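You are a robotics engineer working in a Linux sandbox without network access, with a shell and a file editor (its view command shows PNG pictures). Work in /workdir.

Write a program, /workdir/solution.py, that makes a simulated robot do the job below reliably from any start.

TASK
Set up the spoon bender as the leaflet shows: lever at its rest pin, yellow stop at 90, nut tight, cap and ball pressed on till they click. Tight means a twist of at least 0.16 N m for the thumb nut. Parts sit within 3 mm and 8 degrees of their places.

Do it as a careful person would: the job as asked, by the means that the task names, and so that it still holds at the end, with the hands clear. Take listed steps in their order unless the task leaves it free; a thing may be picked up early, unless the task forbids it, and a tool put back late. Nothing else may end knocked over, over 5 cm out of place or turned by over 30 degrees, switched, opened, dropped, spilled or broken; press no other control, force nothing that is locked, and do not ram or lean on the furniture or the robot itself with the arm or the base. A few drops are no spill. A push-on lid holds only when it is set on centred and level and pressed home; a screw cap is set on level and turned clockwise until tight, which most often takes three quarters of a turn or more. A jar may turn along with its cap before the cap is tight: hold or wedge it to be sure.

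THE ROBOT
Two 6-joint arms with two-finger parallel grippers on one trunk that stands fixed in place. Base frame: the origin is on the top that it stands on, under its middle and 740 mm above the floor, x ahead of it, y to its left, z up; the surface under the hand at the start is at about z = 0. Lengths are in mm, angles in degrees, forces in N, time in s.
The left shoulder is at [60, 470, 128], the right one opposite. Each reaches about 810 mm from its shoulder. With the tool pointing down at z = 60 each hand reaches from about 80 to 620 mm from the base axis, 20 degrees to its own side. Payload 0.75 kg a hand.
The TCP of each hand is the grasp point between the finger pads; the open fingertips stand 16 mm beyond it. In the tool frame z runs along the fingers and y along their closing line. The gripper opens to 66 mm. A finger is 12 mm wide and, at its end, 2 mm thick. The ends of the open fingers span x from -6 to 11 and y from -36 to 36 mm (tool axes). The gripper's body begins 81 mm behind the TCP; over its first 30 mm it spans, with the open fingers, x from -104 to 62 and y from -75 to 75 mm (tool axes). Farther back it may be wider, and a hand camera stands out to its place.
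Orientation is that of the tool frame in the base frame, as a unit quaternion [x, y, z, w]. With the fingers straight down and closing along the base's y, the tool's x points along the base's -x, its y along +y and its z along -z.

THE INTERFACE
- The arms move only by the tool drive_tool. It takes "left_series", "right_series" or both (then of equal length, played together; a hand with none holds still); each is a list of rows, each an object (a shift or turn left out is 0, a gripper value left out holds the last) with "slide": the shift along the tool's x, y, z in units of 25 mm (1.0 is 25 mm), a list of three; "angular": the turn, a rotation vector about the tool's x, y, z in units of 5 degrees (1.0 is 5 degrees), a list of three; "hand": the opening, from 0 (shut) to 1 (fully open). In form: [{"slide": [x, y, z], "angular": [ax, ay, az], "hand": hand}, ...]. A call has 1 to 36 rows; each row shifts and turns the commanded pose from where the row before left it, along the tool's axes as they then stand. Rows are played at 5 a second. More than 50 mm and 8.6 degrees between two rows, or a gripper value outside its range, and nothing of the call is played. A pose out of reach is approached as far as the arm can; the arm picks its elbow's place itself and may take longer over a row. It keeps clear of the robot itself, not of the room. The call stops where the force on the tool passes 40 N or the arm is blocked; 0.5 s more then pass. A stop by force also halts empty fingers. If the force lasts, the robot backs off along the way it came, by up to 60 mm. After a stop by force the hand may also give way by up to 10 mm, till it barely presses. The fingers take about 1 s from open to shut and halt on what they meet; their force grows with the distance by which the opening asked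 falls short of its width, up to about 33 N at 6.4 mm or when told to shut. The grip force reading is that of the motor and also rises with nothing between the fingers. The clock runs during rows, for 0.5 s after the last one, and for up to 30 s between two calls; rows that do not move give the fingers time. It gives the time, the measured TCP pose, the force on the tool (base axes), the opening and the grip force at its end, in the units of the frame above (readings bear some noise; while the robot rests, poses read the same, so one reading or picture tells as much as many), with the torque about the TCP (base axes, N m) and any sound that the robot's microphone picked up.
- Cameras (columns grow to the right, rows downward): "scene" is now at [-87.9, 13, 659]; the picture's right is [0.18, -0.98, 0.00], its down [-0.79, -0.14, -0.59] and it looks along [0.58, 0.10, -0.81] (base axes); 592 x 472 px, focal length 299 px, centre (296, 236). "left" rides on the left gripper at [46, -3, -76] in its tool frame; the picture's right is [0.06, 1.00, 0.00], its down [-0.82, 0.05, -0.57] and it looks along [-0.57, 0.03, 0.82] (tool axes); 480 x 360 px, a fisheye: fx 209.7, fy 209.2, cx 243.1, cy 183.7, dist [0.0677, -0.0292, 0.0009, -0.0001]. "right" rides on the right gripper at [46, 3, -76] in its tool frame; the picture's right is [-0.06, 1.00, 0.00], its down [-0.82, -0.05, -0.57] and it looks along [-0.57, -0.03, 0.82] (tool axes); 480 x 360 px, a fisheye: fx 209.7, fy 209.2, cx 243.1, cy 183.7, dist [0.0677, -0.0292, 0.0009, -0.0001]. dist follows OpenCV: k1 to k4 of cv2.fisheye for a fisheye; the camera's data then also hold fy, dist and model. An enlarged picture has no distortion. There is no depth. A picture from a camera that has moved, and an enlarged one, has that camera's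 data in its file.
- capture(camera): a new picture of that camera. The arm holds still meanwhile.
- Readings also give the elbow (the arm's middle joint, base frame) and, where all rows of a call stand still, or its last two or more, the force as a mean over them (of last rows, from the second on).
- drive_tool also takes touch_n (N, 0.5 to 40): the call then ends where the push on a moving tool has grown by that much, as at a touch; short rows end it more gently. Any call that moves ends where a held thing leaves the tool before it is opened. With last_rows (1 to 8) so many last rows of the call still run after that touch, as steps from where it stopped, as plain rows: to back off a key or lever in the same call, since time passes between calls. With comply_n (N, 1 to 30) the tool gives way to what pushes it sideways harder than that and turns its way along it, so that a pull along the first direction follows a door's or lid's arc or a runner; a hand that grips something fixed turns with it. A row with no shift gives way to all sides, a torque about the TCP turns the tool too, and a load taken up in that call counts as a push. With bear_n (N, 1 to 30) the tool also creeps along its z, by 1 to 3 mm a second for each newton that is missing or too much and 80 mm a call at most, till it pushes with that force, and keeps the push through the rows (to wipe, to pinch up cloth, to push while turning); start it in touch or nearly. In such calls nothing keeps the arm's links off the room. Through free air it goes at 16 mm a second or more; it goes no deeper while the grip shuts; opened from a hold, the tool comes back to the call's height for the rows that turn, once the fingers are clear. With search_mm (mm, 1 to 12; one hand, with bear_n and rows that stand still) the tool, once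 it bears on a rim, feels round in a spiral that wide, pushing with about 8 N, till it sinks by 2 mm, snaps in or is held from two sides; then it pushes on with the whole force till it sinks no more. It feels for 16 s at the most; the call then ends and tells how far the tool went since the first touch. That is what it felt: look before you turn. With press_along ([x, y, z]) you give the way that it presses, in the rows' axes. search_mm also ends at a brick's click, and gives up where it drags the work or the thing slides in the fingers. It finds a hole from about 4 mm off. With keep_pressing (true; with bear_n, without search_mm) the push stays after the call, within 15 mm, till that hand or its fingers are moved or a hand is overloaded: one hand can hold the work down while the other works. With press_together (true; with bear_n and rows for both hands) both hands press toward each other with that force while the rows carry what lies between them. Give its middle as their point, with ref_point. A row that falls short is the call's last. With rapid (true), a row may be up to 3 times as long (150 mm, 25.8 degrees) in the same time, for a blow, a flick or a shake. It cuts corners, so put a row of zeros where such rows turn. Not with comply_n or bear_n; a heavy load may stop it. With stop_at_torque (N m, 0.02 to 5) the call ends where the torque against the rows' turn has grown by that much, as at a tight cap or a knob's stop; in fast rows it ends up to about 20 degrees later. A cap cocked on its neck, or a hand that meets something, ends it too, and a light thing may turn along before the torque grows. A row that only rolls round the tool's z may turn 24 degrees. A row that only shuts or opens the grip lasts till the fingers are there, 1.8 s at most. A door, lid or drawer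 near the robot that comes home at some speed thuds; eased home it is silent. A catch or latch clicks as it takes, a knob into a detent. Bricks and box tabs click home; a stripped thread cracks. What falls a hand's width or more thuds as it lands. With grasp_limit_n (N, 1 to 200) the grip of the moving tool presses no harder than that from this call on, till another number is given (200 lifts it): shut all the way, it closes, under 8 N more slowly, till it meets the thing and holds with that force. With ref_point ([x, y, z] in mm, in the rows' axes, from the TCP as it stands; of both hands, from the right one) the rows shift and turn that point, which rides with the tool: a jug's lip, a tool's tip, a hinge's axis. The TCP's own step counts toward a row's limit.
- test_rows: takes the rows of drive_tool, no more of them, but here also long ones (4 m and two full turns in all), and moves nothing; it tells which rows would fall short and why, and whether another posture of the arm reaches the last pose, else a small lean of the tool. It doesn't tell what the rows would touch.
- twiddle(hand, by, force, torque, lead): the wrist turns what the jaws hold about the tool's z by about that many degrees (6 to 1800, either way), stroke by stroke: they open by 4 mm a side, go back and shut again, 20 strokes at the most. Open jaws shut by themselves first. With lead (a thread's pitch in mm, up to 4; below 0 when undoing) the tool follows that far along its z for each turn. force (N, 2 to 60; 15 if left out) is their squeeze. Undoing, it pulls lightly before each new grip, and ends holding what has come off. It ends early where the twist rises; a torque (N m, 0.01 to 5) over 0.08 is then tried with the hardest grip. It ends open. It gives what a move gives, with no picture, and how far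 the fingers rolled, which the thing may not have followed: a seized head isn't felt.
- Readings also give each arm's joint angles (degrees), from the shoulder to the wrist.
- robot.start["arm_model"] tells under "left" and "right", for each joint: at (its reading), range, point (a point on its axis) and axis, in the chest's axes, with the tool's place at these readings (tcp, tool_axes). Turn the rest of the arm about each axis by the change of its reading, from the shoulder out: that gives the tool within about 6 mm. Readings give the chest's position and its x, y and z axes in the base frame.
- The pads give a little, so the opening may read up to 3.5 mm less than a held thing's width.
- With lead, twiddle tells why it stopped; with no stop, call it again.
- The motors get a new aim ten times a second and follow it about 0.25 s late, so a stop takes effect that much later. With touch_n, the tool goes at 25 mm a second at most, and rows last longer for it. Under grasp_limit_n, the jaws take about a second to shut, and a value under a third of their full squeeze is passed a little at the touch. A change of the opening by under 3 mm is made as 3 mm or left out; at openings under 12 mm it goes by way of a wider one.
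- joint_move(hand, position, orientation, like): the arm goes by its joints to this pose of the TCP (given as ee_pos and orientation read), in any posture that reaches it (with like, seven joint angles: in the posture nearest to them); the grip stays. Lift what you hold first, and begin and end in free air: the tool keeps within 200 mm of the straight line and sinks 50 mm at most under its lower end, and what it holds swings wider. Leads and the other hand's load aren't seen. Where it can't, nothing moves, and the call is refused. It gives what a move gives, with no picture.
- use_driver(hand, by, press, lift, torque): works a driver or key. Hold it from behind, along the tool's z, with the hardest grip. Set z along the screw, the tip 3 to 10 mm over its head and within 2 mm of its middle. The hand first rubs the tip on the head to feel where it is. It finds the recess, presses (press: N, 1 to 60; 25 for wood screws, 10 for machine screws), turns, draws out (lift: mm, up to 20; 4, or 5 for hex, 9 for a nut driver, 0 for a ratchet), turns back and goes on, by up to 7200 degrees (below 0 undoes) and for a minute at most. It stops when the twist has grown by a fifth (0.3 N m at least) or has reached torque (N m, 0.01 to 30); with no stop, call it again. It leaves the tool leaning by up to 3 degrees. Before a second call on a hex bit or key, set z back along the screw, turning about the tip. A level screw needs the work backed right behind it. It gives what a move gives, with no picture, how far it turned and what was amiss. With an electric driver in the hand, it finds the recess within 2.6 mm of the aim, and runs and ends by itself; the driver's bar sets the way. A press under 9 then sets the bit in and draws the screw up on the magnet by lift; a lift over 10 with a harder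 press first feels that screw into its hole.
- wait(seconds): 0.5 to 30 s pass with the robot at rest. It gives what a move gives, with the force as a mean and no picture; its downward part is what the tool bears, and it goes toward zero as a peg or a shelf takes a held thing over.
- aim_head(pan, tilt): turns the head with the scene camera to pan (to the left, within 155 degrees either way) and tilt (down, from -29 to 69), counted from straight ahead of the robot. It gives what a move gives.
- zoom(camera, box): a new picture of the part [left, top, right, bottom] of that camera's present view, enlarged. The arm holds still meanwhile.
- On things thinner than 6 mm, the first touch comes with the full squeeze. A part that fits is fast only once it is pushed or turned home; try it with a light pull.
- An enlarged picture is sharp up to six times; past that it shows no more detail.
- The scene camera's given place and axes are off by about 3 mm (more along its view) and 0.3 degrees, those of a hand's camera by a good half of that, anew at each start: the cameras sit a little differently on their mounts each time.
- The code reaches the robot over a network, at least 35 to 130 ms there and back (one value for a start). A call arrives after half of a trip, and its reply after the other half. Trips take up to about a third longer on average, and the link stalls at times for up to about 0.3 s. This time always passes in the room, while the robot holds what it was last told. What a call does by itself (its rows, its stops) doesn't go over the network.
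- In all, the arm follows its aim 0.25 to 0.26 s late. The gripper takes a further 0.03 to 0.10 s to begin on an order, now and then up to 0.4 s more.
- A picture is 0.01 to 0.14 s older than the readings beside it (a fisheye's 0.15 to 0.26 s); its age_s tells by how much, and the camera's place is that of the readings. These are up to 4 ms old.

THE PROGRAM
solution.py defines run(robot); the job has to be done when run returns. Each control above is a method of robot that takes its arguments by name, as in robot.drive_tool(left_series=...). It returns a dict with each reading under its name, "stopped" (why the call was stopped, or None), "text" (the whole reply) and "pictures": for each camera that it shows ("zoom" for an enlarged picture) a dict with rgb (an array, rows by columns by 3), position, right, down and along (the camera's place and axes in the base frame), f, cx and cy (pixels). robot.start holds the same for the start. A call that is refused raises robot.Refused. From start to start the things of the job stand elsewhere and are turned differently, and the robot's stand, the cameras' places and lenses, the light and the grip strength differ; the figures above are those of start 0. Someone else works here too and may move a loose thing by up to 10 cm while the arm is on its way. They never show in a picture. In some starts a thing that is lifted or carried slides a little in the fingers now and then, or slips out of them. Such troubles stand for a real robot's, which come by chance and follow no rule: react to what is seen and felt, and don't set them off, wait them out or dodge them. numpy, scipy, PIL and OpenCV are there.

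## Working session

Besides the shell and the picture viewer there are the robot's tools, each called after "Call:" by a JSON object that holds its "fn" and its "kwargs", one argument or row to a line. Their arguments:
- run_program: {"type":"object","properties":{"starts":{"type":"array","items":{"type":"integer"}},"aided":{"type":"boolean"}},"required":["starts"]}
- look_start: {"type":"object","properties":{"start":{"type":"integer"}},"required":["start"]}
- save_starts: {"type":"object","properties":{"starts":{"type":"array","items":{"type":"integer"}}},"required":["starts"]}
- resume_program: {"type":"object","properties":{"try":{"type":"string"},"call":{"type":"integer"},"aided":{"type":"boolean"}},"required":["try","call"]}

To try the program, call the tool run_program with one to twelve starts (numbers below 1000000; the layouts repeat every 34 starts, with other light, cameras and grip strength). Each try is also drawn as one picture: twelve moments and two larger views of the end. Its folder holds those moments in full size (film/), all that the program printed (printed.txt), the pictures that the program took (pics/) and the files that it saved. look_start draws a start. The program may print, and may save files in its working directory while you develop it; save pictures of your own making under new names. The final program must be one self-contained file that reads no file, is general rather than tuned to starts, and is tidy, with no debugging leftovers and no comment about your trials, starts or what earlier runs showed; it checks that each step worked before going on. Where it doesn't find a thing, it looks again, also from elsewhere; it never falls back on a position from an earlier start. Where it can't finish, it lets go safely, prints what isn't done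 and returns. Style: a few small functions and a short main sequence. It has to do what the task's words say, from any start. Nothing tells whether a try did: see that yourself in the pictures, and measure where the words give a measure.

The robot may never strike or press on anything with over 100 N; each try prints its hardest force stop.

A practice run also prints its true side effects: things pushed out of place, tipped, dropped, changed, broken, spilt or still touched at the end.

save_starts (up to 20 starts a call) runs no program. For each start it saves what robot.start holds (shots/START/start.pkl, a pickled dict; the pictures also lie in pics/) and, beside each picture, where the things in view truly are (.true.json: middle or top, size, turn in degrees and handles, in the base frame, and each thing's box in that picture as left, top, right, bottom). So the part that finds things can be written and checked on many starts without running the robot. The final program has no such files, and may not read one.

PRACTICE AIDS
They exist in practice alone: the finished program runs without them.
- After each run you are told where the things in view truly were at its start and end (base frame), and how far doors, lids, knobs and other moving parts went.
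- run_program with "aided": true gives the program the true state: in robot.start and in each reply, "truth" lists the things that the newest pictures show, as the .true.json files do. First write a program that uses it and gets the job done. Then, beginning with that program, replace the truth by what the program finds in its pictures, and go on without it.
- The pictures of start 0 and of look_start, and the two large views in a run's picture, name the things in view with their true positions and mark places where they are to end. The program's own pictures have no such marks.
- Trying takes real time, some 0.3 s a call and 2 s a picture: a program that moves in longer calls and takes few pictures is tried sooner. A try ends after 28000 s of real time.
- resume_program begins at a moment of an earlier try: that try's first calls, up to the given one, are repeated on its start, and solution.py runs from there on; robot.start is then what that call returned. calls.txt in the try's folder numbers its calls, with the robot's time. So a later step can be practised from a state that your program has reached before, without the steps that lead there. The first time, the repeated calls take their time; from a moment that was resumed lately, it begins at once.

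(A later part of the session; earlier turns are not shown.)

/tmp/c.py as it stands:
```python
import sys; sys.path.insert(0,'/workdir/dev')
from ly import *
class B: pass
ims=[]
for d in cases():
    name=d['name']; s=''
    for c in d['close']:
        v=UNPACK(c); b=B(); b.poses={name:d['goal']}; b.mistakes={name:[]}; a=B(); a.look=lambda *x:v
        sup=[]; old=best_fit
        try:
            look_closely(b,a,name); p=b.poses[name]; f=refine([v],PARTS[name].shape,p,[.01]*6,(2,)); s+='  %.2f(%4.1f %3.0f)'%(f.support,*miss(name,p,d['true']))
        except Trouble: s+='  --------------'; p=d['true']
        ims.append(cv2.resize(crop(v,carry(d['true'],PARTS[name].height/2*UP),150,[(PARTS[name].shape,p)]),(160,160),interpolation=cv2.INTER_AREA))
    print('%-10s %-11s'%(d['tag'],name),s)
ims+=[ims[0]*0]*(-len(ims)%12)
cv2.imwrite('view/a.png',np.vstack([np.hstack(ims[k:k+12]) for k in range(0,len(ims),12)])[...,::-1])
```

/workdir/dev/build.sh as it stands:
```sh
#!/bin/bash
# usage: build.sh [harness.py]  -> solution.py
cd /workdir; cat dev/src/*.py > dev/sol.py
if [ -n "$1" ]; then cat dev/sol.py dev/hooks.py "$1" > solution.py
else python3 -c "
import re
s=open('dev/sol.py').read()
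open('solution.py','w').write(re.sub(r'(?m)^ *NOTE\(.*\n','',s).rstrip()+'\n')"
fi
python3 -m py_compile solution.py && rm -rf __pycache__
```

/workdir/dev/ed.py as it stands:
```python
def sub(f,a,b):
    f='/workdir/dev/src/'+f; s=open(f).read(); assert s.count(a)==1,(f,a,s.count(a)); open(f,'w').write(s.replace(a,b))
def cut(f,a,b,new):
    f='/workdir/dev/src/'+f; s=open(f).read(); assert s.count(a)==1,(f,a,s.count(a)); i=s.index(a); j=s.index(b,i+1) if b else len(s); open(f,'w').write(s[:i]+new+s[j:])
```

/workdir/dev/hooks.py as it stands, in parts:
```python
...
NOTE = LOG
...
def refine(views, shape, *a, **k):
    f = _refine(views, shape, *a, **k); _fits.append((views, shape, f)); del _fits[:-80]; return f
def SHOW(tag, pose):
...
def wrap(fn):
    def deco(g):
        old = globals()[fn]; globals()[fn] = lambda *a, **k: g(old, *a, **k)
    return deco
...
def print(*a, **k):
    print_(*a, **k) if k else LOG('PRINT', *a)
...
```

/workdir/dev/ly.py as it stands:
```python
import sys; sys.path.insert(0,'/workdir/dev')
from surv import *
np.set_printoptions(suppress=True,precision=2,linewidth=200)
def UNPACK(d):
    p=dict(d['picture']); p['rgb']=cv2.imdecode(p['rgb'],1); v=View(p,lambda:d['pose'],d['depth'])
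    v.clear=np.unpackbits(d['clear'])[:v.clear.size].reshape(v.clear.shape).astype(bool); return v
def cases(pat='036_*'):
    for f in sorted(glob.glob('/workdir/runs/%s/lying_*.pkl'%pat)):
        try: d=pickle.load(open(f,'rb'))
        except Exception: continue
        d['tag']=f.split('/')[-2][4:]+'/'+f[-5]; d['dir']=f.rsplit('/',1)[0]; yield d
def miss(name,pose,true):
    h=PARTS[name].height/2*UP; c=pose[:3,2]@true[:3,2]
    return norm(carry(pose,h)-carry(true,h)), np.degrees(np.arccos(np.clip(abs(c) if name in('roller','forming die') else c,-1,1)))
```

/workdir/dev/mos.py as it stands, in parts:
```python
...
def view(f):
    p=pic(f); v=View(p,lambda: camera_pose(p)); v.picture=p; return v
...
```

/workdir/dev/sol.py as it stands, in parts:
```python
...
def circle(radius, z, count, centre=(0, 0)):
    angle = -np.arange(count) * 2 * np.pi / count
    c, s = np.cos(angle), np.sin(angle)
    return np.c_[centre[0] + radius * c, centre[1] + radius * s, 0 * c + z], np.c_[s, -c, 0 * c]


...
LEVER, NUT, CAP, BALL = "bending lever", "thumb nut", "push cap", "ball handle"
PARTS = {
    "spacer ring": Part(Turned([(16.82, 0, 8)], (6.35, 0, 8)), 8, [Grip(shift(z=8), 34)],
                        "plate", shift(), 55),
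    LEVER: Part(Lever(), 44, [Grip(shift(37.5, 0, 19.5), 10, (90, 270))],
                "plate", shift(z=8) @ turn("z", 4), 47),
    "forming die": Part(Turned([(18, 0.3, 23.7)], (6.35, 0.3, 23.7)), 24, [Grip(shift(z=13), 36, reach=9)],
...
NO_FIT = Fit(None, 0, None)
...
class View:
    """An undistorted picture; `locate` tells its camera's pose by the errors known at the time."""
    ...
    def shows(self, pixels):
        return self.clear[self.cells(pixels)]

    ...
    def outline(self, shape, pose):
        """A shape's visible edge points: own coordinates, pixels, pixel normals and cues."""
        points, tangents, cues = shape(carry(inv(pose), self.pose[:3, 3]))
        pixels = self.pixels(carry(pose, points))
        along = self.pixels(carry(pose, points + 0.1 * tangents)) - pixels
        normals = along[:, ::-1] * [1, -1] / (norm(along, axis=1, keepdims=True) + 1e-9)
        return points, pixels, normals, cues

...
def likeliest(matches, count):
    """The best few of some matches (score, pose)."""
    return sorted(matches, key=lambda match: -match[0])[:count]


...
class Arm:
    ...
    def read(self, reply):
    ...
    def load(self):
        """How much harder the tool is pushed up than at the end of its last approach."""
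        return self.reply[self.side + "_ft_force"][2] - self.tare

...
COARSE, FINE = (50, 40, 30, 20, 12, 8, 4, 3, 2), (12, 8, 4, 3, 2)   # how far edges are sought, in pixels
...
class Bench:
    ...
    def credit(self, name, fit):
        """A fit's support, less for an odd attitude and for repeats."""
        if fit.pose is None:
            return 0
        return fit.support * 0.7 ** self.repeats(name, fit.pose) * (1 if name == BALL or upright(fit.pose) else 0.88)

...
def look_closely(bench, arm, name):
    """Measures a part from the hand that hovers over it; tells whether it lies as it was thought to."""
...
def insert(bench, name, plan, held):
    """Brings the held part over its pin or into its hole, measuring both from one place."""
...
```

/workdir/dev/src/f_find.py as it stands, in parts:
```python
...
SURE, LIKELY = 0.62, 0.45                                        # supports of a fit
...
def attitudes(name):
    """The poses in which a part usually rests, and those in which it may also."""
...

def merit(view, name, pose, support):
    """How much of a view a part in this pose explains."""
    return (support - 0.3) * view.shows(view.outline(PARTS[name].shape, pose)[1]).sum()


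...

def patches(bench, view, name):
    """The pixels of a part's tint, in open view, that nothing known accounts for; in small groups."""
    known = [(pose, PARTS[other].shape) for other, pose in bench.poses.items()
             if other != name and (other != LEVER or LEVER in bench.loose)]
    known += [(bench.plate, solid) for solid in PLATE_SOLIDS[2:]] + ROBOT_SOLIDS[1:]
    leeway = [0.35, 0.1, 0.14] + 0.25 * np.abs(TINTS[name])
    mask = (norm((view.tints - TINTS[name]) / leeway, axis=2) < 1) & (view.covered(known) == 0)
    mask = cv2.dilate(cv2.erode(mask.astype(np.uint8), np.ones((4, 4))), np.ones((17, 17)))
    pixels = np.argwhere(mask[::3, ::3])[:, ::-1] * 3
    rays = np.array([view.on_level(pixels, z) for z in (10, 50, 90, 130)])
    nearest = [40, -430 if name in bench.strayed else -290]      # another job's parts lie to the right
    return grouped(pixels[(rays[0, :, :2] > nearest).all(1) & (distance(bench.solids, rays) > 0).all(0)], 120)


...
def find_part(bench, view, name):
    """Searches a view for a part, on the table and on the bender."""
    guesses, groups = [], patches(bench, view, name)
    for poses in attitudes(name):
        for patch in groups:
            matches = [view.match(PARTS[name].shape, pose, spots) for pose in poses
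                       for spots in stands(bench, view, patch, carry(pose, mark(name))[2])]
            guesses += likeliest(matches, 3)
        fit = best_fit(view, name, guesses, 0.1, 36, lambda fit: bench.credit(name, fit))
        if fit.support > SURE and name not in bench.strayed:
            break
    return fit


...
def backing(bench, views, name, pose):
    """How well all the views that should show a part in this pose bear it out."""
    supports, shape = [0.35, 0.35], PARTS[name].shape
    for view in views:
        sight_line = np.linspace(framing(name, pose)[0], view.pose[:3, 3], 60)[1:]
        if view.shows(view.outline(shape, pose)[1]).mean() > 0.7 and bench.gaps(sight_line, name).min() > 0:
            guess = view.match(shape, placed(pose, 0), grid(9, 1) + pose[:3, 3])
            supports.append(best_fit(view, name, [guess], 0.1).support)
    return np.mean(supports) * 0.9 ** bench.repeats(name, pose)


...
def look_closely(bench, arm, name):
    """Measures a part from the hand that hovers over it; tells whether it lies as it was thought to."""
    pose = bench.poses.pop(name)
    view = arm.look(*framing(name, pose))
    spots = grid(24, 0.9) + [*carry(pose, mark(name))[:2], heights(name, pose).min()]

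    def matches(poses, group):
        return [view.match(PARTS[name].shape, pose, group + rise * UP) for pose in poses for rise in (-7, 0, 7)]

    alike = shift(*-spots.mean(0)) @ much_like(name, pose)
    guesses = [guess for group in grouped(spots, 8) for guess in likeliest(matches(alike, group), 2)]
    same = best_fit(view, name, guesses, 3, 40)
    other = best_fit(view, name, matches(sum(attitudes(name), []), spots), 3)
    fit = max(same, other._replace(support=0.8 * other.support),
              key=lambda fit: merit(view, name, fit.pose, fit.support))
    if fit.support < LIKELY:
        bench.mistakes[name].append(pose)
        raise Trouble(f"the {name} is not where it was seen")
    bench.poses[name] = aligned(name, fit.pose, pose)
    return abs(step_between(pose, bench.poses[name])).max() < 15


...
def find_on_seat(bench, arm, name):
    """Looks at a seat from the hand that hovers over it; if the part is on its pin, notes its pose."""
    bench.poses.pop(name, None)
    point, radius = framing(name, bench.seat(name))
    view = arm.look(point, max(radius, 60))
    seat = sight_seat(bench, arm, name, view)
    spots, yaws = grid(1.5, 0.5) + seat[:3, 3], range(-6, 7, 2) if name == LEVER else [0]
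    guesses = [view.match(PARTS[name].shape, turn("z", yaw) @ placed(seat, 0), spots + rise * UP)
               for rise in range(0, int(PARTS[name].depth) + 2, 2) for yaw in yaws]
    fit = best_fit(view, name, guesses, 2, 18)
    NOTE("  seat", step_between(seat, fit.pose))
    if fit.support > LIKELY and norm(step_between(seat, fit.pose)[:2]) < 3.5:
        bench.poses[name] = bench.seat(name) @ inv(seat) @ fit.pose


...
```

```bash
cd /workdir; export OMP_NUM_THREADS=1 OPENBLAS_NUM_THREADS=1
python3 - <<'EOF'
import sys; sys.path.insert(0,'dev')
from ed import *
f='f_find.py'
import inspect; print(inspect.getsource(sub)); print(inspect.getsource(cut))
EOF
grep -n "best_fit\|merit" dev/*.py /tmp/[a-z].py | grep -v "^dev/sol.py\|final1" | head -30; cat dev/hooks.py | head -80
```

```text
def sub(f,a,b):
    f='/workdir/dev/src/'+f; s=open(f).read(); assert s.count(a)==1,(f,a,s.count(a)); open(f,'w').write(s.replace(a,b))

def cut(f,a,b,new):
    f='/workdir/dev/src/'+f; s=open(f).read(); assert s.count(a)==1,(f,a,s.count(a)); i=s.index(a); j=s.index(b,i+1) if b else len(s); open(f,'w').write(s[:i]+new+s[j:])

dev/closeshow.py:7:_bf=best_fit; rec=[]
dev/closeshow.py:8:def best_fit(view,name,*a):
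dev/closeshow.py:10:import plantest; plantest.best_fit=best_fit
dev/closeshow.py:24:        print(arg,'%.2f'%f.support,'%.0f'%merit(v,name,f.pose,f.support),f.pose[:3,3],lean(f.pose[:3,2]).round())
dev/hooks.py:31:@wrap('best_fit')
dev/sol_prev.py:304:    merit = peak * np.sqrt(np.clip(strength, 0, 0.8)) * np.exp(-0.5 * (steps / reach) ** 2)
dev/sol_prev.py:305:    best = merit[:, 4:-4].argmax(1) + 4
/tmp/c.py:9:        sup=[]; old=best_fit
/tmp/t.py:4:old=P.best_fit
/tmp/t.py:8:P.best_fit=bf
/tmp/v.py:15:            f=best_fit(v,name,[(sc,p)],.1)

import pickle, time, traceback
np.set_printoptions(suppress=True, linewidth=200, precision=2)
np.random.seed(0)
_log = open('log.txt', 'w')
def LOG(*a):
    print(*a, file=_log); _log.flush()
NOTE = LOG
_vi = View.__init__; _count = [0]; _last = {}
def _vinit(self, picture, *a):
    _vi(self, picture, *a); self.picture = picture; _count[0] += 1; self.k = _count[0]
View.__init__ = _vinit
_refine = refine; _fits = []
def refine(views, shape, *a, **k):
    f = _refine(views, shape, *a, **k); _fits.append((views, shape, f)); del _fits[:-80]; return f
def SHOW(tag, pose):
    for views, shape, f in _fits[::-1]:
        if np.allclose(f.pose, pose):
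            for v in views:
                im = np.clip(v.picture['rgb'], 0, 255).astype(np.uint8).copy()
                for p in v.outline(shape, pose)[1]:
                    if abs(p).max() < 3000: cv2.circle(im, tuple(int(c) for c in np.round(p * 16)), 16, (255, 0, 255), -1, cv2.LINE_AA, 4)
                cv2.imwrite('v%03d_%s.jpg' % (v.k, tag.replace(' ', '_')), im[..., ::-1])
                pickle.dump(dict(picture=v.picture, pose=v.pose, fit=pose), open('v%03d.pkl' % v.k, 'wb'))
            return 'v%d sup %.2f' % (views[0].k, f.support)
    return '?'
def wrap(fn):
    def deco(g):
        old = globals()[fn]; globals()[fn] = lambda *a, **k: g(old, *a, **k)
    return deco
@wrap('best_fit')
def _(old, view, name, guesses, rise, *a):
    f = old(view, name, guesses, rise, *a)
    if rise > 1 and f.pose is not None: LOG('  close', SHOW('close_' + name, f.pose))
    return f
@wrap('look_closely')
def _(old, bench, arm, name):
    g = bench.poses[name]; r = old(bench, arm, name); LOG('  moved', bench.poses[name][:3, 3] - g[:3, 3], step_between(g, bench.poses[name])[3:], '' if r else 'REPLAN'); return r
@wrap('held_pose')
def _(old, arm, name, guess):
    try: h = old(arm, name, guess)
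    except Trouble:
        if _fits: LOG('  held?', SHOW('lost_' + name, _fits[-1][2].pose), arm.width)
        raise
    LOG('  held', SHOW('held_' + name, arm.tool @ h), h[:3, 3], step_between(guess, h), 'w', arm.width); return h
@wrap('survey')
def _(old, bench):
    old(bench); names = bench.loose; LOG('survey', {k.split()[-1] if k != 'angle stop' else 'angle': (*p[:3, 3].round().astype(int).tolist(), round(lean(p[:3, 2]))) for k, p in bench.poses.items() if k in names}, len(bench.clutter))
@wrap('calibrate')
def _(old, b):
    old(b); LOG('cal', b.errors[:12], b.errors[12:24], b.errors[24:], b.plate[:2, 3], heading(b.plate[:2, 0]))
def truths(robot, cam='scene'):
    r = robot.capture(camera=cam)
    return [] if 'truth' not in r else r['truth']['things'] if isinstance(r['truth'], dict) else r['truth']
print_ = print
def print(*a, **k):
    print_(*a, **k) if k else LOG('PRINT', *a)
@wrap('mount')
def _(old, b, name, attempt):
    LOG('==', name, attempt, 't', b.arms['left'].reply['time_s']); old(b, name, attempt)
@wrap('take')
def _(old, b, name, plan):
    LOG(' take', plan.arm.side, 'w', plan.width, 'slant %.0f' % lean(-plan.hold[:3, 2]), 'tilt %.0f' % lean(-(b.poses[name] @ plan.hold)[:3, 2]), 'to', plan.goal[:3, 3], round(lean(plan.goal[:3, 2]))); return old(b, name, plan)
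class Counting:
    def __init__(self, robot): self._r, self.n, self.start, self.Refused = robot, 0, robot.start, robot.Refused
    def __getattr__(self, k):
        f = getattr(self._r, k)
        def g(**a):
            self.n += 1; r = f(**a)
            extra = {k[:60]: str(v)[:70] for k, v in r.items() if k == 'heard' or any(w in k for w in ('leant', 'out of reach', 'stopped in', 'touch'))}
            if extra: LOG('   #', self.n, extra)
            return r
        return g
def SAVE(b, tag):
    arms = {s: {k: v for k, v in vars(a).items() if k not in ('robot', 'reply')} for s, a in b.arms.items()}
    own = {k: v for k, v in vars(b).items() if k in ('head_error', 'plate', 'first_plate', 'errors', 'poses', 'clutter', 'loose')}
    own['solids'] = [(p, s.low, s.high) for p, s in b.solids[3:]]
    pickle.dump((own, arms), open('state_%d.pkl' % b.robot.n, 'wb')); LOG('state', b.robot.n, tag)
def LOAD(robot, f):
    own, arms = pickle.load(open(f, 'rb')); b = Bench.__new__(Bench); vars(b).update(own); b.robot = robot; b.arms = {}; b.margin = 1; b.strayed = set(); b.mistakes = {n: [] for n in PARTS}
```

```bash
cd /workdir; export OMP_NUM_THREADS=1 OPENBLAS_NUM_THREADS=1
python3 - <<'EOF'
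import sys; sys.path.insert(0,'dev')
from ed import *
f='f_find.py'
cut(f,'def merit(view','def patches(','''def fits(view, name, guesses, rise, count=6):
    """A part's fits that start from the likeliest guesses (score, pose); rise: how far heights may be off."""
    for _, pose in likeliest(guesses, count):
        spin = 4 if name == LEVER else 0.01
        spread = [4, 4, rise, 0.2, 0.2, spin] if abs(pose[2, 2]) > 0.9 else [rise, 4, 4, 8, 1, 0.01]
        for reaches in (FINE, FINE[2:]):
            yield refine([view], PARTS[name].shape, pose, spread, reaches)


def best_fit(view, name, choices, credit=lambda fit: fit.support):
    """Of some fits of a part, the one that explains most of a view."""
    def merit(fit):
        return (credit(fit) - 0.3) * view.shows(view.outline(PARTS[name].shape, fit.pose)[1]).sum()

    return max(choices, key=merit, default=NO_FIT)


''')
sub(f,'best_fit(view, name, guesses, 0.1, 36, lambda','best_fit(view, name, fits(view, name, guesses, 0.1, 36), lambda')
sub(f,'supports.append(best_fit(view, name, [guess], 0.1).support)','supports.append(max(fit.support for fit in fits(view, name, [guess], 0.1)))')
cut(f,'    same = best_fit(','    if fit.support < LIKELY:','''    same = max(fits(view, name, guesses, 3, 40),
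               key=lambda fit: fit.support * (1 if fit.pose[:3, 2] @ pose[:3, 2] > 0 else 0.85))
    others = fits(view, name, matches(sum(attitudes(name), []), spots), 3)
    fit = best_fit(view, name, [same] + [fit._replace(support=0.8 * fit.support) for fit in others])
    NOTE("  close", SHOW("close_" + name, fit.pose))
''')
sub(f,'''best_fit(view, name, guesses, 2, 18)
''','''best_fit(view, name, fits(view, name, guesses, 2, 18))
    NOTE("  close", SHOW("close_" + name, fit.pose))
''')
s=open('dev/hooks.py').read()
i=s.index("@wrap('best_fit')"); j=s.index("@wrap('look_closely')")
s=s[:i]+s[j:]; s=s.replace('del _fits[:-80]','del _fits[:-100]')
open('dev/hooks.py','w').write(s)
EOF
dev/build.sh; python3 dev/lint.py; grep -n "NOTE\|SHOW" dev/plantest.py dev/surv.py | head
(python3 /tmp/c.py > /tmp/c.out 2>&1 &  python3 dev/closetest.py '034*' > /tmp/ct.out 2>&1; wait); cat /tmp/c.out /tmp/ct.out
```

```text
unused def run
undefined set() lines 1488
dev/plantest.py:2:src=open('/workdir/dev/sol.py').read(); NOTE=lambda *a:None
Traceback (most recent call last):
  File "/tmp/c.py", line 11, in <module>
    look_closely(b,a,name); p=b.poses[name]; f=refine([v],PARTS[name].shape,p,[.01]*6,(2,)); s+='  %.2f(%4.1f %3.0f)'%(f.support,*miss(name,p,d['true']))
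    ~~~~~~~~~~~~^^^^^^^^^^
  File "<string>", line 947, in look_closely
NameError: name 'SHOW' is not defined
Traceback (most recent call last):
  File "/workdir/dev/closetest.py", line 16, in <module>
    ok=look_closely(b,a,name); s=step_between(d['fit'],b.poses[name])
  File "<string>", line 947, in look_closely
NameError: name 'SHOW' is not defined
```

```bash
cd /workdir; export OMP_NUM_THREADS=1 OPENBLAS_NUM_THREADS=1
sed -i 's/NOTE=lambda \*a:None/NOTE=SHOW=lambda *a:None/' dev/plantest.py
(timeout 560 python3 /tmp/c.py > /tmp/c.out 2>&1 &  timeout 560 python3 dev/closetest.py '034*' > /tmp/ct.out 2>&1; wait); cat /tmp/c.out /tmp/ct.out
```

```text
start24/0  tall stop     0.79( 3.1   1)  0.80( 3.9   0)  0.62( 4.0   1)  0.59( 2.6   1)
start24/1  tall stop     0.54( 2.0   1)  0.66( 4.7   1)  0.71( 2.7   1)  0.57( 1.7   1)
start24/3  roller        0.91( 3.0   1)  0.98( 4.5   1)  0.91( 3.5   1)  0.87( 4.9   1)
start24/4  tall stop     0.68( 1.1   0)  0.61( 1.6   1)  0.73( 0.6   0)  0.60( 2.9   1)
start35/0  tall stop     0.77( 2.8   1)  0.80( 3.1   1)  0.85( 3.2   1)  0.74( 3.6   1)
start35/1  tall stop     0.84( 1.6   0)  0.74( 3.9   1)  0.76( 2.6   0)  0.69( 4.8   3)
start35/2  forming die   0.74( 2.6   1)  0.79( 3.4   1)  0.53( 5.1   3)  0.80( 3.5   1)
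start35/3  roller        0.75( 2.3   1)  0.89( 2.2   1)  0.90( 2.3   1)  0.81( 3.5   1)
start35/4  tall stop     0.82( 2.7   1)  0.80( 4.0   0)  0.60( 3.3   1)  0.78( 2.5   1)
start41/0  tall stop     0.54(11.4   2)  0.70( 7.2   1)  0.54( 4.7   3)  0.82( 3.6   1)
start41/1  tall stop     0.81( 7.5   0)  0.82( 6.7   1)  0.72( 7.3   0)  0.76( 6.6   1)
start41/2  forming die   0.80( 2.8   2)  0.83( 7.5   1)  0.72( 5.6   2)  0.82( 3.2   1)
start41/3  roller        0.83( 5.3   4)  0.78( 7.6   3)  0.89( 9.2   4)  0.67( 7.1   5)
start41/4  tall stop     0.75( 5.0   0)  0.82( 4.9   0)  0.63(20.6 176)  0.66( 7.9   2)
start49/0  tall stop     0.76( 7.1   0)  0.52( 6.5   2)  0.70( 8.0   0)  0.65( 3.9   3)
start58/1  tall stop     0.77( 2.3 179)  0.72( 4.8 180)  0.70( 3.7 179)  0.81( 1.3 180)
start58/2  forming die   0.83( 4.1   2)  0.78( 2.5   1)  0.73( 2.8   2)  0.61( 3.2   1)
start58/3  roller        0.68( 2.6   2)  0.95( 3.7   1)  0.77( 2.6   1)  0.70( 1.8   0)
start92/2  forming die   0.66( 1.4   2)  0.55( 2.9   1)  0.96( 2.7   0)  0.89( 2.2   0)
start92/3  roller        0.73( 1.8   1)  0.67( 3.6   4)  0.96( 3.2   1)  0.95( 2.1   1)
34_start40 12 max t 9.2
v68 ball handle 0.84 [ 1.4 -0.6 -2.5 -0.5  0.8 -0. ]
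34_start68 12 max t 8.3
v73 ball handle 0.86 [ 0.5 -0.4  1.4 -0.   0.  -0. ]
v94 angle stop 0.89 [ 0.2  0.5 -1.8  0.  -0.  -0. ]
34_start69 13 max t 8.1

34_start70 13 max t 9.2
v76 ball handle 0.86 [-0.5  1.3  2.8  0.   0.   0. ]
v90 angle stop 0.93 [-0.2  0.2  1.3 -0.  -0.   0. ]
34_start71 14 max t 11.7
v22 bending lever 0.44 [-19.3   1.6   6.9   0.   -0.1  -0. ]
34_start80 15 max t 10.3
```

```bash
cd /workdir; export OMP_NUM_THREADS=1 OPENBLAS_NUM_THREADS=1
grep -n -A14 "== bending lever 0" runs/034_start71/log.txt | cut -c1-200
cat > /tmp/d.py <<'EOF'
import sys,re; sys.path.insert(0,'/workdir/dev')
from surv import *
class B: pass
name=LEVER
d=pickle.load(open('/workdir/runs/034_start71/v022.pkl','rb'))
v=View(d['picture'],lambda:d['pose'],norm(d['pose'][:3,3]-d['fit'][:3,3]))
b=B(); b.poses={name:d['fit']}; b.mistakes={name:[]}; a=B(); a.look=lambda *x:v
look_closely(b,a,name); p=b.poses[name]
print(refine([v],PARTS[name].shape,p,[.01]*6,(2,)).support)
im=np.clip(v.rgb,0,255).astype(np.uint8).copy()
for q in v.outline(PARTS[name].shape,p)[1]: cv2.circle(im,tuple(int(c) for c in q),1,(255,0,255),-1)
cv2.imwrite('view/a.png',im[...,::-1])
EOF
python3 /tmp/d.py
```

```text
16:== bending lever 0 t 149.6
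17-  close v22 sup 0.42
18-  close v22 sup 0.44
19-PRINT the bending lever is not where it was seen
20-state 92 bending lever
21-== bending lever 1 t 172.3
22-  close v23 sup 0.18
23-  seat [ 1.64  1.12 -0.25  0.   -0.   -7.57]
24-survey {'handle': (237, -71, 11, 81), 'cap': (368, -76, 0, 0), 'angle': (458, -51, -1, 0), 'nut': (249, 330, 0, 0), 'lever': (228, -9, 0, 0), 'roller': (452, 115, 0, 0), 'die': (218, 430, 0, 0), 's
25-  close v27 sup 0.80
26-  close v27 sup 0.81
27-  moved [-2.79  1.08  0.8 ] [-0.01 -0.08  0.22] 
28- take left w 10 slant 0 tilt 0 to [328.58 177.48  38.  ] 0
29-  held v28 sup 0.70 [ -2.07 -37.21  27.69] [ 0.6  -3.14  0.78 -2.19 -0.2  -0.66] w 9.6
30-  held v31 sup 0.73 [ -1.84 -37.51  27.53] [-0.3   0.22  0.16 -0.13  0.04  0.05] w 9.6
0.8080357142857143
```

View /workdir/view/a.png

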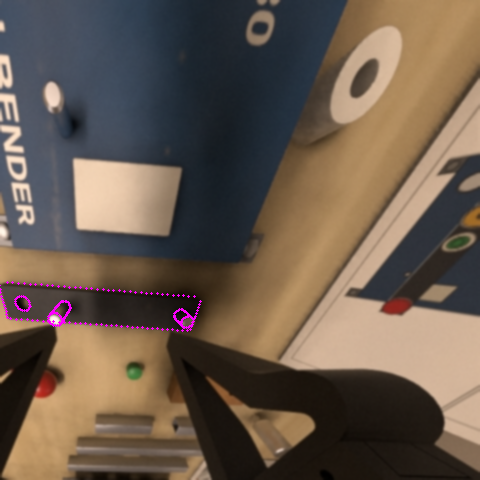

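```bash
cd /workdir; dev/build.sh dev/none.py; cat dev/none.py; sed -n 76,140p dev/hooks.py
```

```text
    b.solids = list(ROBOT_SOLIDS) + [(p, Box(lo, hi)) for p, lo, hi in own['solids']]
    for s, d in arms.items():
        a = b.arms[s] = Arm.__new__(Arm); vars(a).update(d); a.robot = robot; a.reply = robot.start; a.tare = 0; a.way_up = None
    return b
@wrap('mount')
def _(old, b, name, attempt):
    SAVE(b, name); old(b, name, attempt)
@wrap('run')
def _(old, robot):
    try:
        old(Counting(robot))
        if 'truth' in robot.start: JUDGE(robot)
    except Exception: LOG(traceback.format_exc()[-900:]); print_('FAILED')

def JUDGE(robot):
    robot.capture(camera='scene'); r = robot.zoom(camera='scene', box=[220, 150, 420, 310])
    t = truths(robot); pickle.dump(t, open('truth_end.pkl', 'wb'))
_drives = []
_drive = Arm.drive
def _dr(self, rows, aim, **o):
    r = _drive(self, rows, aim, **o)
    _drives.append(dict(n=getattr(self.robot, 'n', 0), side=self.side, aim=self.aim.copy(), q=self.q.copy(), off=self.offsets.copy(), F=self.reply[self.side + '_ft_force'], T=self.reply[self.side + '_ft_torque'], w=self.width, stop=r, o=o, rows=len(rows), heard=self.reply.get('heard')))
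    if len(_drives) % 10 == 0: pickle.dump(_drives, open('drives.pkl', 'wb'))
    return r
Arm.drive = _dr
```

Call:
{"fn": "run_program", "kwargs": {
  "starts": [24,58,92,126,54,57],
  "aided": true
}}

```text
start 24: the program ran to its end; ended at 1659 s after 907 calls; force stops 0; side effects: none; picture: runs/037_start24/film.png
truly, at the start (base frame, mm): spacer ring middle [372.0, 490.0, 4.0], turned 83.0 degrees; bending lever middle [181.0, -32.0, 22.0], turned 18.0 degrees; forming die middle [252.0, 427.0, 12.0], turned 179.0 degrees; roller middle [310.0, 370.0, 12.0], turned 121.0 degrees; tall stop middle [342.0, -53.0, 12.0], turned -1.0 degrees; angle stop middle [320.0, -119.0, 25.0], turned -93.0 degrees; thumb nut middle [404.0, 391.0, 12.0], turned 8.0 degrees; push cap middle [189.0, -134.0, 8.0], turned 54.0 degrees; ball handle middle [417.0, 99.0, 15.0], turned 60.0 degrees; leaflet middle [574.0, -490.0, 133.0], turned -90.0 degrees; long tube middle [330.0, -290.0, 10.0], turned 0.0 degrees; clamp bar middle [320.0, -690.0, 6.0], turned -90.0 degrees; long tube middle [350.0, -230.0, 10.0], turned 0.0 degrees; locating stop middle [392.0, -757.0, 29.0], turned -90.0 degrees; locating stop middle [448.0, -757.0, 29.0], turned -90.0 degrees; short tube middle [430.0, -170.0, 10.0], turned 0.0 degrees
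truly, at the end (base frame, mm): spacer ring middle [275.0, 180.0, 34.0], turned 56.0 degrees; bending lever middle [275.0, 108.0, 60.0], turned -90.0 degrees; forming die middle [275.0, 180.0, 60.0], turned 60.0 degrees; roller middle [275.0, 143.0, 60.0], turned 63.0 degrees; tall stop middle [239.0, 222.0, 43.0], turned 48.0 degrees; angle stop middle [336.0, 202.0, 35.0], turned -123.0 degrees; thumb nut middle [275.0, 180.0, 85.0], turned 45.0 degrees; push cap middle [275.0, 143.0, 81.0], turned -97.0 degrees; ball handle middle [275.0, 35.0, 73.0], turned 133.0 degrees; long tube middle [330.0, -290.0, 10.0], turned 0.0 degrees; leaflet middle [574.0, -490.0, 133.0], turned -90.0 degrees; long tube middle [350.0, -230.0, 10.0], turned 0.0 degrees; clamp bar middle [320.0, -690.0, 6.0], turned -90.0 degrees; short tube middle [310.0, -170.0, 10.0], turned 0.0 degrees; short tube middle [430.0, -170.0, 10.0], turned 0.0 degrees; leaflet middle [569.0, 185.0, 133.0], turned -88.0 degrees

start 58: the program ran to its end; ended at 1197 s after 770 calls; force stops 0; side effects: none; picture: runs/037_start58/film.png
truly, at the start (base frame, mm): spacer ring middle [372.0, 490.0, 4.0], turned 83.0 degrees; bending lever middle [181.0, -32.0, 22.0], turned 18.0 degrees; forming die middle [252.0, 427.0, 12.0], turned 179.0 degrees; roller middle [310.0, 370.0, 12.0], turned 121.0 degrees; tall stop middle [342.0, -53.0, 12.0], turned -1.0 degrees; angle stop middle [320.0, -119.0, 25.0], turned -93.0 degrees; thumb nut middle [404.0, 391.0, 12.0], turned 8.0 degrees; push cap middle [189.0, -134.0, 8.0], turned 54.0 degrees; ball handle middle [417.0, 99.0, 15.0], turned 60.0 degrees; leaflet middle [574.0, -490.0, 133.0], turned -90.0 degrees; long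 tube middle [330.0, -290.0, 10.0], turned 0.0 degrees; clamp bar middle [320.0, -690.0, 6.0], turned -90.0 degrees; long tube middle [350.0, -230.0, 10.0], turned 0.0 degrees; locating stop middle [392.0, -757.0, 29.0], turned -90.0 degrees; locating stop middle [448.0, -757.0, 29.0], turned -90.0 degrees; short tube middle [430.0, -170.0, 10.0], turned 0.0 degrees
truly, at the end (base frame, mm): spacer ring middle [275.0, 180.0, 34.0], turned -31.0 degrees; bending lever middle [275.0, 108.0, 60.0], turned -90.0 degrees; forming die middle [275.0, 180.0, 60.0], turned 1.0 degrees; roller middle [275.0, 143.0, 60.0], turned -147.0 degrees; tall stop middle [239.0, 222.0, 43.0], turned -127.0 degrees; angle stop middle [336.0, 202.0, 35.0], turned 115.0 degrees; thumb nut middle [275.0, 180.0, 85.0], turned 133.0 degrees; push cap middle [275.0, 143.0, 81.0], turned -3.0 degrees; ball handle middle [275.0, 35.0, 73.0], turned 127.0 degrees; long tube middle [330.0, -290.0, 10.0], turned 0.0 degrees; leaflet middle [574.0, -490.0, 133.0], turned -90.0 degrees; long tube middle [350.0, -230.0, 10.0], turned 0.0 degrees; clamp bar middle [320.0, -690.0, 6.0], turned -90.0 degrees; short tube middle [310.0, -170.0, 10.0], turned 0.0 degrees; short tube middle [430.0, -170.0, 10.0], turned 0.0 degrees; leaflet middle [569.0, 185.0, 133.0], turned -88.0 degrees

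start 92: the program ran to its end; ended at 1297 s after 826 calls; force stops 0; side effects: none; picture: runs/037_start92/film.png
truly, at the start (base frame, mm): spacer ring middle [372.0, 490.0, 4.0], turned 83.0 degrees; bending lever middle [181.0, -32.0, 22.0], turned 18.0 degrees; forming die middle [252.0, 427.0, 12.0], turned 179.0 degrees; roller middle [310.0, 370.0, 12.0], turned 121.0 degrees; tall stop middle [342.0, -53.0, 12.0], turned -1.0 degrees; angle stop middle [320.0, -119.0, 25.0], turned -93.0 degrees; thumb nut middle [404.0, 391.0, 12.0], turned 8.0 degrees; push cap middle [189.0, -134.0, 8.0], turned 54.0 degrees; ball handle middle [417.0, 99.0, 15.0], turned 60.0 degrees; leaflet middle [574.0, -490.0, 133.0], turned -90.0 degrees; long tube middle [330.0, -290.0, 10.0], turned 0.0 degrees; clamp bar middle [320.0, -690.0, 6.0], turned -90.0 degrees; long tube middle [350.0, -230.0, 10.0], turned 0.0 degrees; leaflet middle [569.0, 185.0, 133.0], turned -88.0 degrees; locating stop middle [392.0, -757.0, 29.0], turned -90.0 degrees; locating stop middle [448.0, -757.0, 29.0], turned -90.0 degrees
truly, at the end (base frame, mm): spacer ring middle [275.0, 180.0, 34.0], turned -2.0 degrees; bending lever middle [274.0, 108.0, 60.0], turned -91.0 degrees; forming die middle [275.0, 180.0, 60.0], turned -119.0 degrees; roller middle [274.0, 142.0, 60.0], turned 34.0 degrees; tall stop middle [239.0, 222.0, 43.0], turned 142.0 degrees; angle stop middle [336.0, 202.0, 35.0], turned -92.0 degrees; thumb nut middle [275.0, 180.0, 85.0], turned 167.0 degrees; push cap middle [274.0, 143.0, 81.0], turned 22.0 degrees; ball handle middle [273.0, 35.0, 73.0], turned 131.0 degrees; long tube middle [330.0, -290.0, 10.0], turned 0.0 degrees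; leaflet middle [574.0, -490.0, 133.0], turned -90.0 degrees; long tube middle [350.0, -230.0, 10.0], turned 0.0 degrees; clamp bar middle [320.0, -690.0, 6.0], turned -90.0 degrees; short tube middle [310.0, -170.0, 10.0], turned 0.0 degrees; short tube middle [430.0, -170.0, 10.0], turned 0.0 degrees; leaflet middle [569.0, 185.0, 133.0], turned -88.0 degrees

start 126: the program ran to its end; ended at 1214 s after 798 calls; force stops 1, the hardest at 41 N; side effects: none; picture: runs/037_start126/film.png
truly, at the start (base frame, mm): spacer ring middle [372.0, 490.0, 4.0], turned 83.0 degrees; bending lever middle [181.0, -32.0, 22.0], turned 18.0 degrees; forming die middle [252.0, 427.0, 12.0], turned 179.0 degrees; roller middle [310.0, 370.0, 12.0], turned 121.0 degrees; tall stop middle [342.0, -53.0, 12.0], turned -1.0 degrees; angle stop middle [320.0, -119.0, 25.0], turned -93.0 degrees; thumb nut middle [404.0, 391.0, 12.0], turned 8.0 degrees; push cap middle [189.0, -134.0, 8.0], turned 54.0 degrees; ball handle middle [417.0, 99.0, 15.0], turned 60.0 degrees; leaflet middle [574.0, -490.0, 133.0], turned -90.0 degrees; long tube middle [330.0, -290.0, 10.0], turned 0.0 degrees; clamp bar middle [320.0, -690.0, 6.0], turned -90.0 degrees; long tube middle [350.0, -230.0, 10.0], turned 0.0 degrees; locating stop middle [392.0, -757.0, 29.0], turned -90.0 degrees; locating stop middle [448.0, -757.0, 29.0], turned -90.0 degrees; short tube middle [430.0, -170.0, 10.0], turned 0.0 degrees
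truly, at the end (base frame, mm): spacer ring middle [275.0, 180.0, 34.0], turned -34.0 degrees; bending lever middle [274.0, 108.0, 60.0], turned -91.0 degrees; forming die middle [275.0, 180.0, 60.0], turned 149.0 degrees; roller middle [275.0, 143.0, 60.0], turned 68.0 degrees; tall stop middle [239.0, 222.0, 43.0], turned -93.0 degrees; angle stop middle [336.0, 202.0, 35.0], turned 22.0 degrees; thumb nut middle [275.0, 180.0, 85.0], turned 44.0 degrees; push cap middle [275.0, 143.0, 81.0], turned -63.0 degrees; ball handle middle [273.0, 35.0, 73.0], turned 127.0 degrees; long tube middle [330.0, -290.0, 10.0], turned 0.0 degrees; leaflet middle [574.0, -490.0, 133.0], turned -90.0 degrees; long tube middle [350.0, -230.0, 10.0], turned 0.0 degrees; clamp bar middle [320.0, -690.0, 6.0], turned -90.0 degrees; short tube middle [310.0, -170.0, 10.0], turned 0.0 degrees; short tube middle [430.0, -170.0, 10.0], turned 0.0 degrees; leaflet middle [569.0, 185.0, 133.0], turned -88.0 degrees

start 54: the program ran to its end; ended at 1208 s after 784 calls; force stops 0; side effects: none; picture: runs/037_start54/film.png
truly, at the start (base frame, mm): spacer ring middle [363.0, 316.0, 4.0], turned -125.0 degrees; bending lever middle [211.0, -79.0, 22.0], turned -21.0 degrees; forming die middle [76.0, 197.0, 12.0], turned -10.0 degrees; roller middle [187.0, 138.0, 12.0], turned -68.0 degrees; tall stop middle [568.0, -173.0, 29.0], turned 98.0 degrees; angle stop middle [374.0, -106.0, 25.0], turned -110.0 degrees; thumb nut middle [477.0, 385.0, 12.0], turned -125.0 degrees; push cap middle [192.0, -200.0, 8.0], turned 128.0 degrees; ball handle middle [135.0, 15.0, 15.0], turned -149.0 degrees; leaflet middle [574.0, -540.0, 133.0], turned -90.0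 degrees; long tube middle [330.0, -340.0, 10.0], turned 0.0 degrees; long tube middle [350.0, -280.0, 10.0], turned 0.0 degrees; short tube middle [430.0, -220.0, 10.0], turned 0.0 degrees; short tube middle [310.0, -220.0, 10.0], turned 0.0 degrees; clamp bar middle [320.0, -740.0, 6.0], turned -90.0 degrees; locating stop middle [392.0, -807.0, 29.0], turned -90.0 degrees
truly, at the end (base frame, mm): spacer ring middle [275.0, 130.0, 34.0], turned -38.0 degrees; bending lever middle [275.0, 59.0, 60.0], turned -90.0 degrees; forming die middle [275.0, 130.0, 60.0], turned 107.0 degrees; roller middle [275.0, 93.0, 60.0], turned 23.0 degrees; tall stop middle [239.0, 172.0, 43.0], turned 38.0 degrees; angle stop middle [336.0, 152.0, 35.0], turned 164.0 degrees; thumb nut middle [275.0, 130.0, 85.0], turned 6.0 degrees; push cap middle [275.0, 93.0, 81.0], turned -21.0 degrees; ball handle middle [274.0, -15.0, 73.0], turned 114.0 degrees; long tube middle [330.0, -340.0, 10.0], turned 0.0 degrees; long tube middle [350.0, -280.0, 10.0], turned 0.0 degrees; short tube middle [310.0, -220.0, 10.0], turned 0.0 degrees; leaflet middle [574.0, -540.0, 133.0], turned -90.0 degrees; short tube middle [430.0, -220.0, 10.0], turned 0.0 degrees; clamp bar middle [320.0, -740.0, 6.0], turned -90.0 degrees; short stop rack middle [395.0, -117.0, 10.0], turned -106.0 degrees

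start 57: the program ran to its end; ended at 1174 s after 750 calls; force stops 0; side effects: none; picture: runs/037_start57/film.png
truly, at the start (base frame, mm): spacer ring middle [393.0, 224.0, 4.0], turned -165.0 degrees; bending lever middle [261.0, -101.0, 22.0], turned -31.0 degrees; forming die middle [265.0, 404.0, 12.0], turned 21.0 degrees; roller middle [367.0, 341.0, 12.0], turned -130.0 degrees; tall stop middle [394.0, -86.0, 29.0], turned 156.0 degrees; angle stop middle [441.0, -154.0, 25.0], turned -90.0 degrees; thumb nut middle [256.0, 310.0, 12.0], turned 142.0 degrees; push cap middle [141.0, -154.0, 8.0], turned 59.0 degrees; ball handle middle [154.0, 102.0, 15.0], turned -77.0 degrees; leaflet middle [574.0, -540.0, 133.0], turned -90.0 degrees; long tube middle [330.0, -340.0, 10.0], turned 0.0 degrees; long tube middle [350.0, -280.0, 10.0], turned 0.0 degrees; short tube middle [430.0, -220.0, 10.0], turned 0.0 degrees; short tube middle [310.0, -220.0, 10.0], turned 0.0 degrees; clamp bar middle [320.0, -740.0, 6.0], turned -90.0 degrees; locating stop middle [392.0, -807.0, 29.0], turned -90.0 degrees
truly, at the end (base frame, mm): spacer ring middle [275.0, 130.0, 34.0], turned 166.0 degrees; bending lever middle [275.0, 58.0, 60.0], turned -90.0 degrees; forming die middle [275.0, 130.0, 60.0], turned 82.0 degrees; roller middle [275.0, 93.0, 60.0], turned 50.0 degrees; tall stop middle [239.0, 172.0, 43.0], turned 34.0 degrees; angle stop middle [336.0, 152.0, 35.0], turned -64.0 degrees; thumb nut middle [275.0, 130.0, 85.0], turned -179.0 degrees; push cap middle [275.0, 93.0, 81.0], turned -133.0 degrees; ball handle middle [275.0, -15.0, 73.0], turned 91.0 degrees; long tube middle [330.0, -340.0, 10.0], turned 0.0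 degrees; long tube middle [350.0, -280.0, 10.0], turned 0.0 degrees; short tube middle [310.0, -220.0, 10.0], turned 0.0 degrees; leaflet middle [574.0, -540.0, 133.0], turned -90.0 degrees; short tube middle [430.0, -220.0, 10.0], turned 0.0 degrees; clamp bar middle [320.0, -740.0, 6.0], turned -90.0 degrees; short stop rack middle [461.0, -156.0, 10.0], turned -88.0 degrees
```

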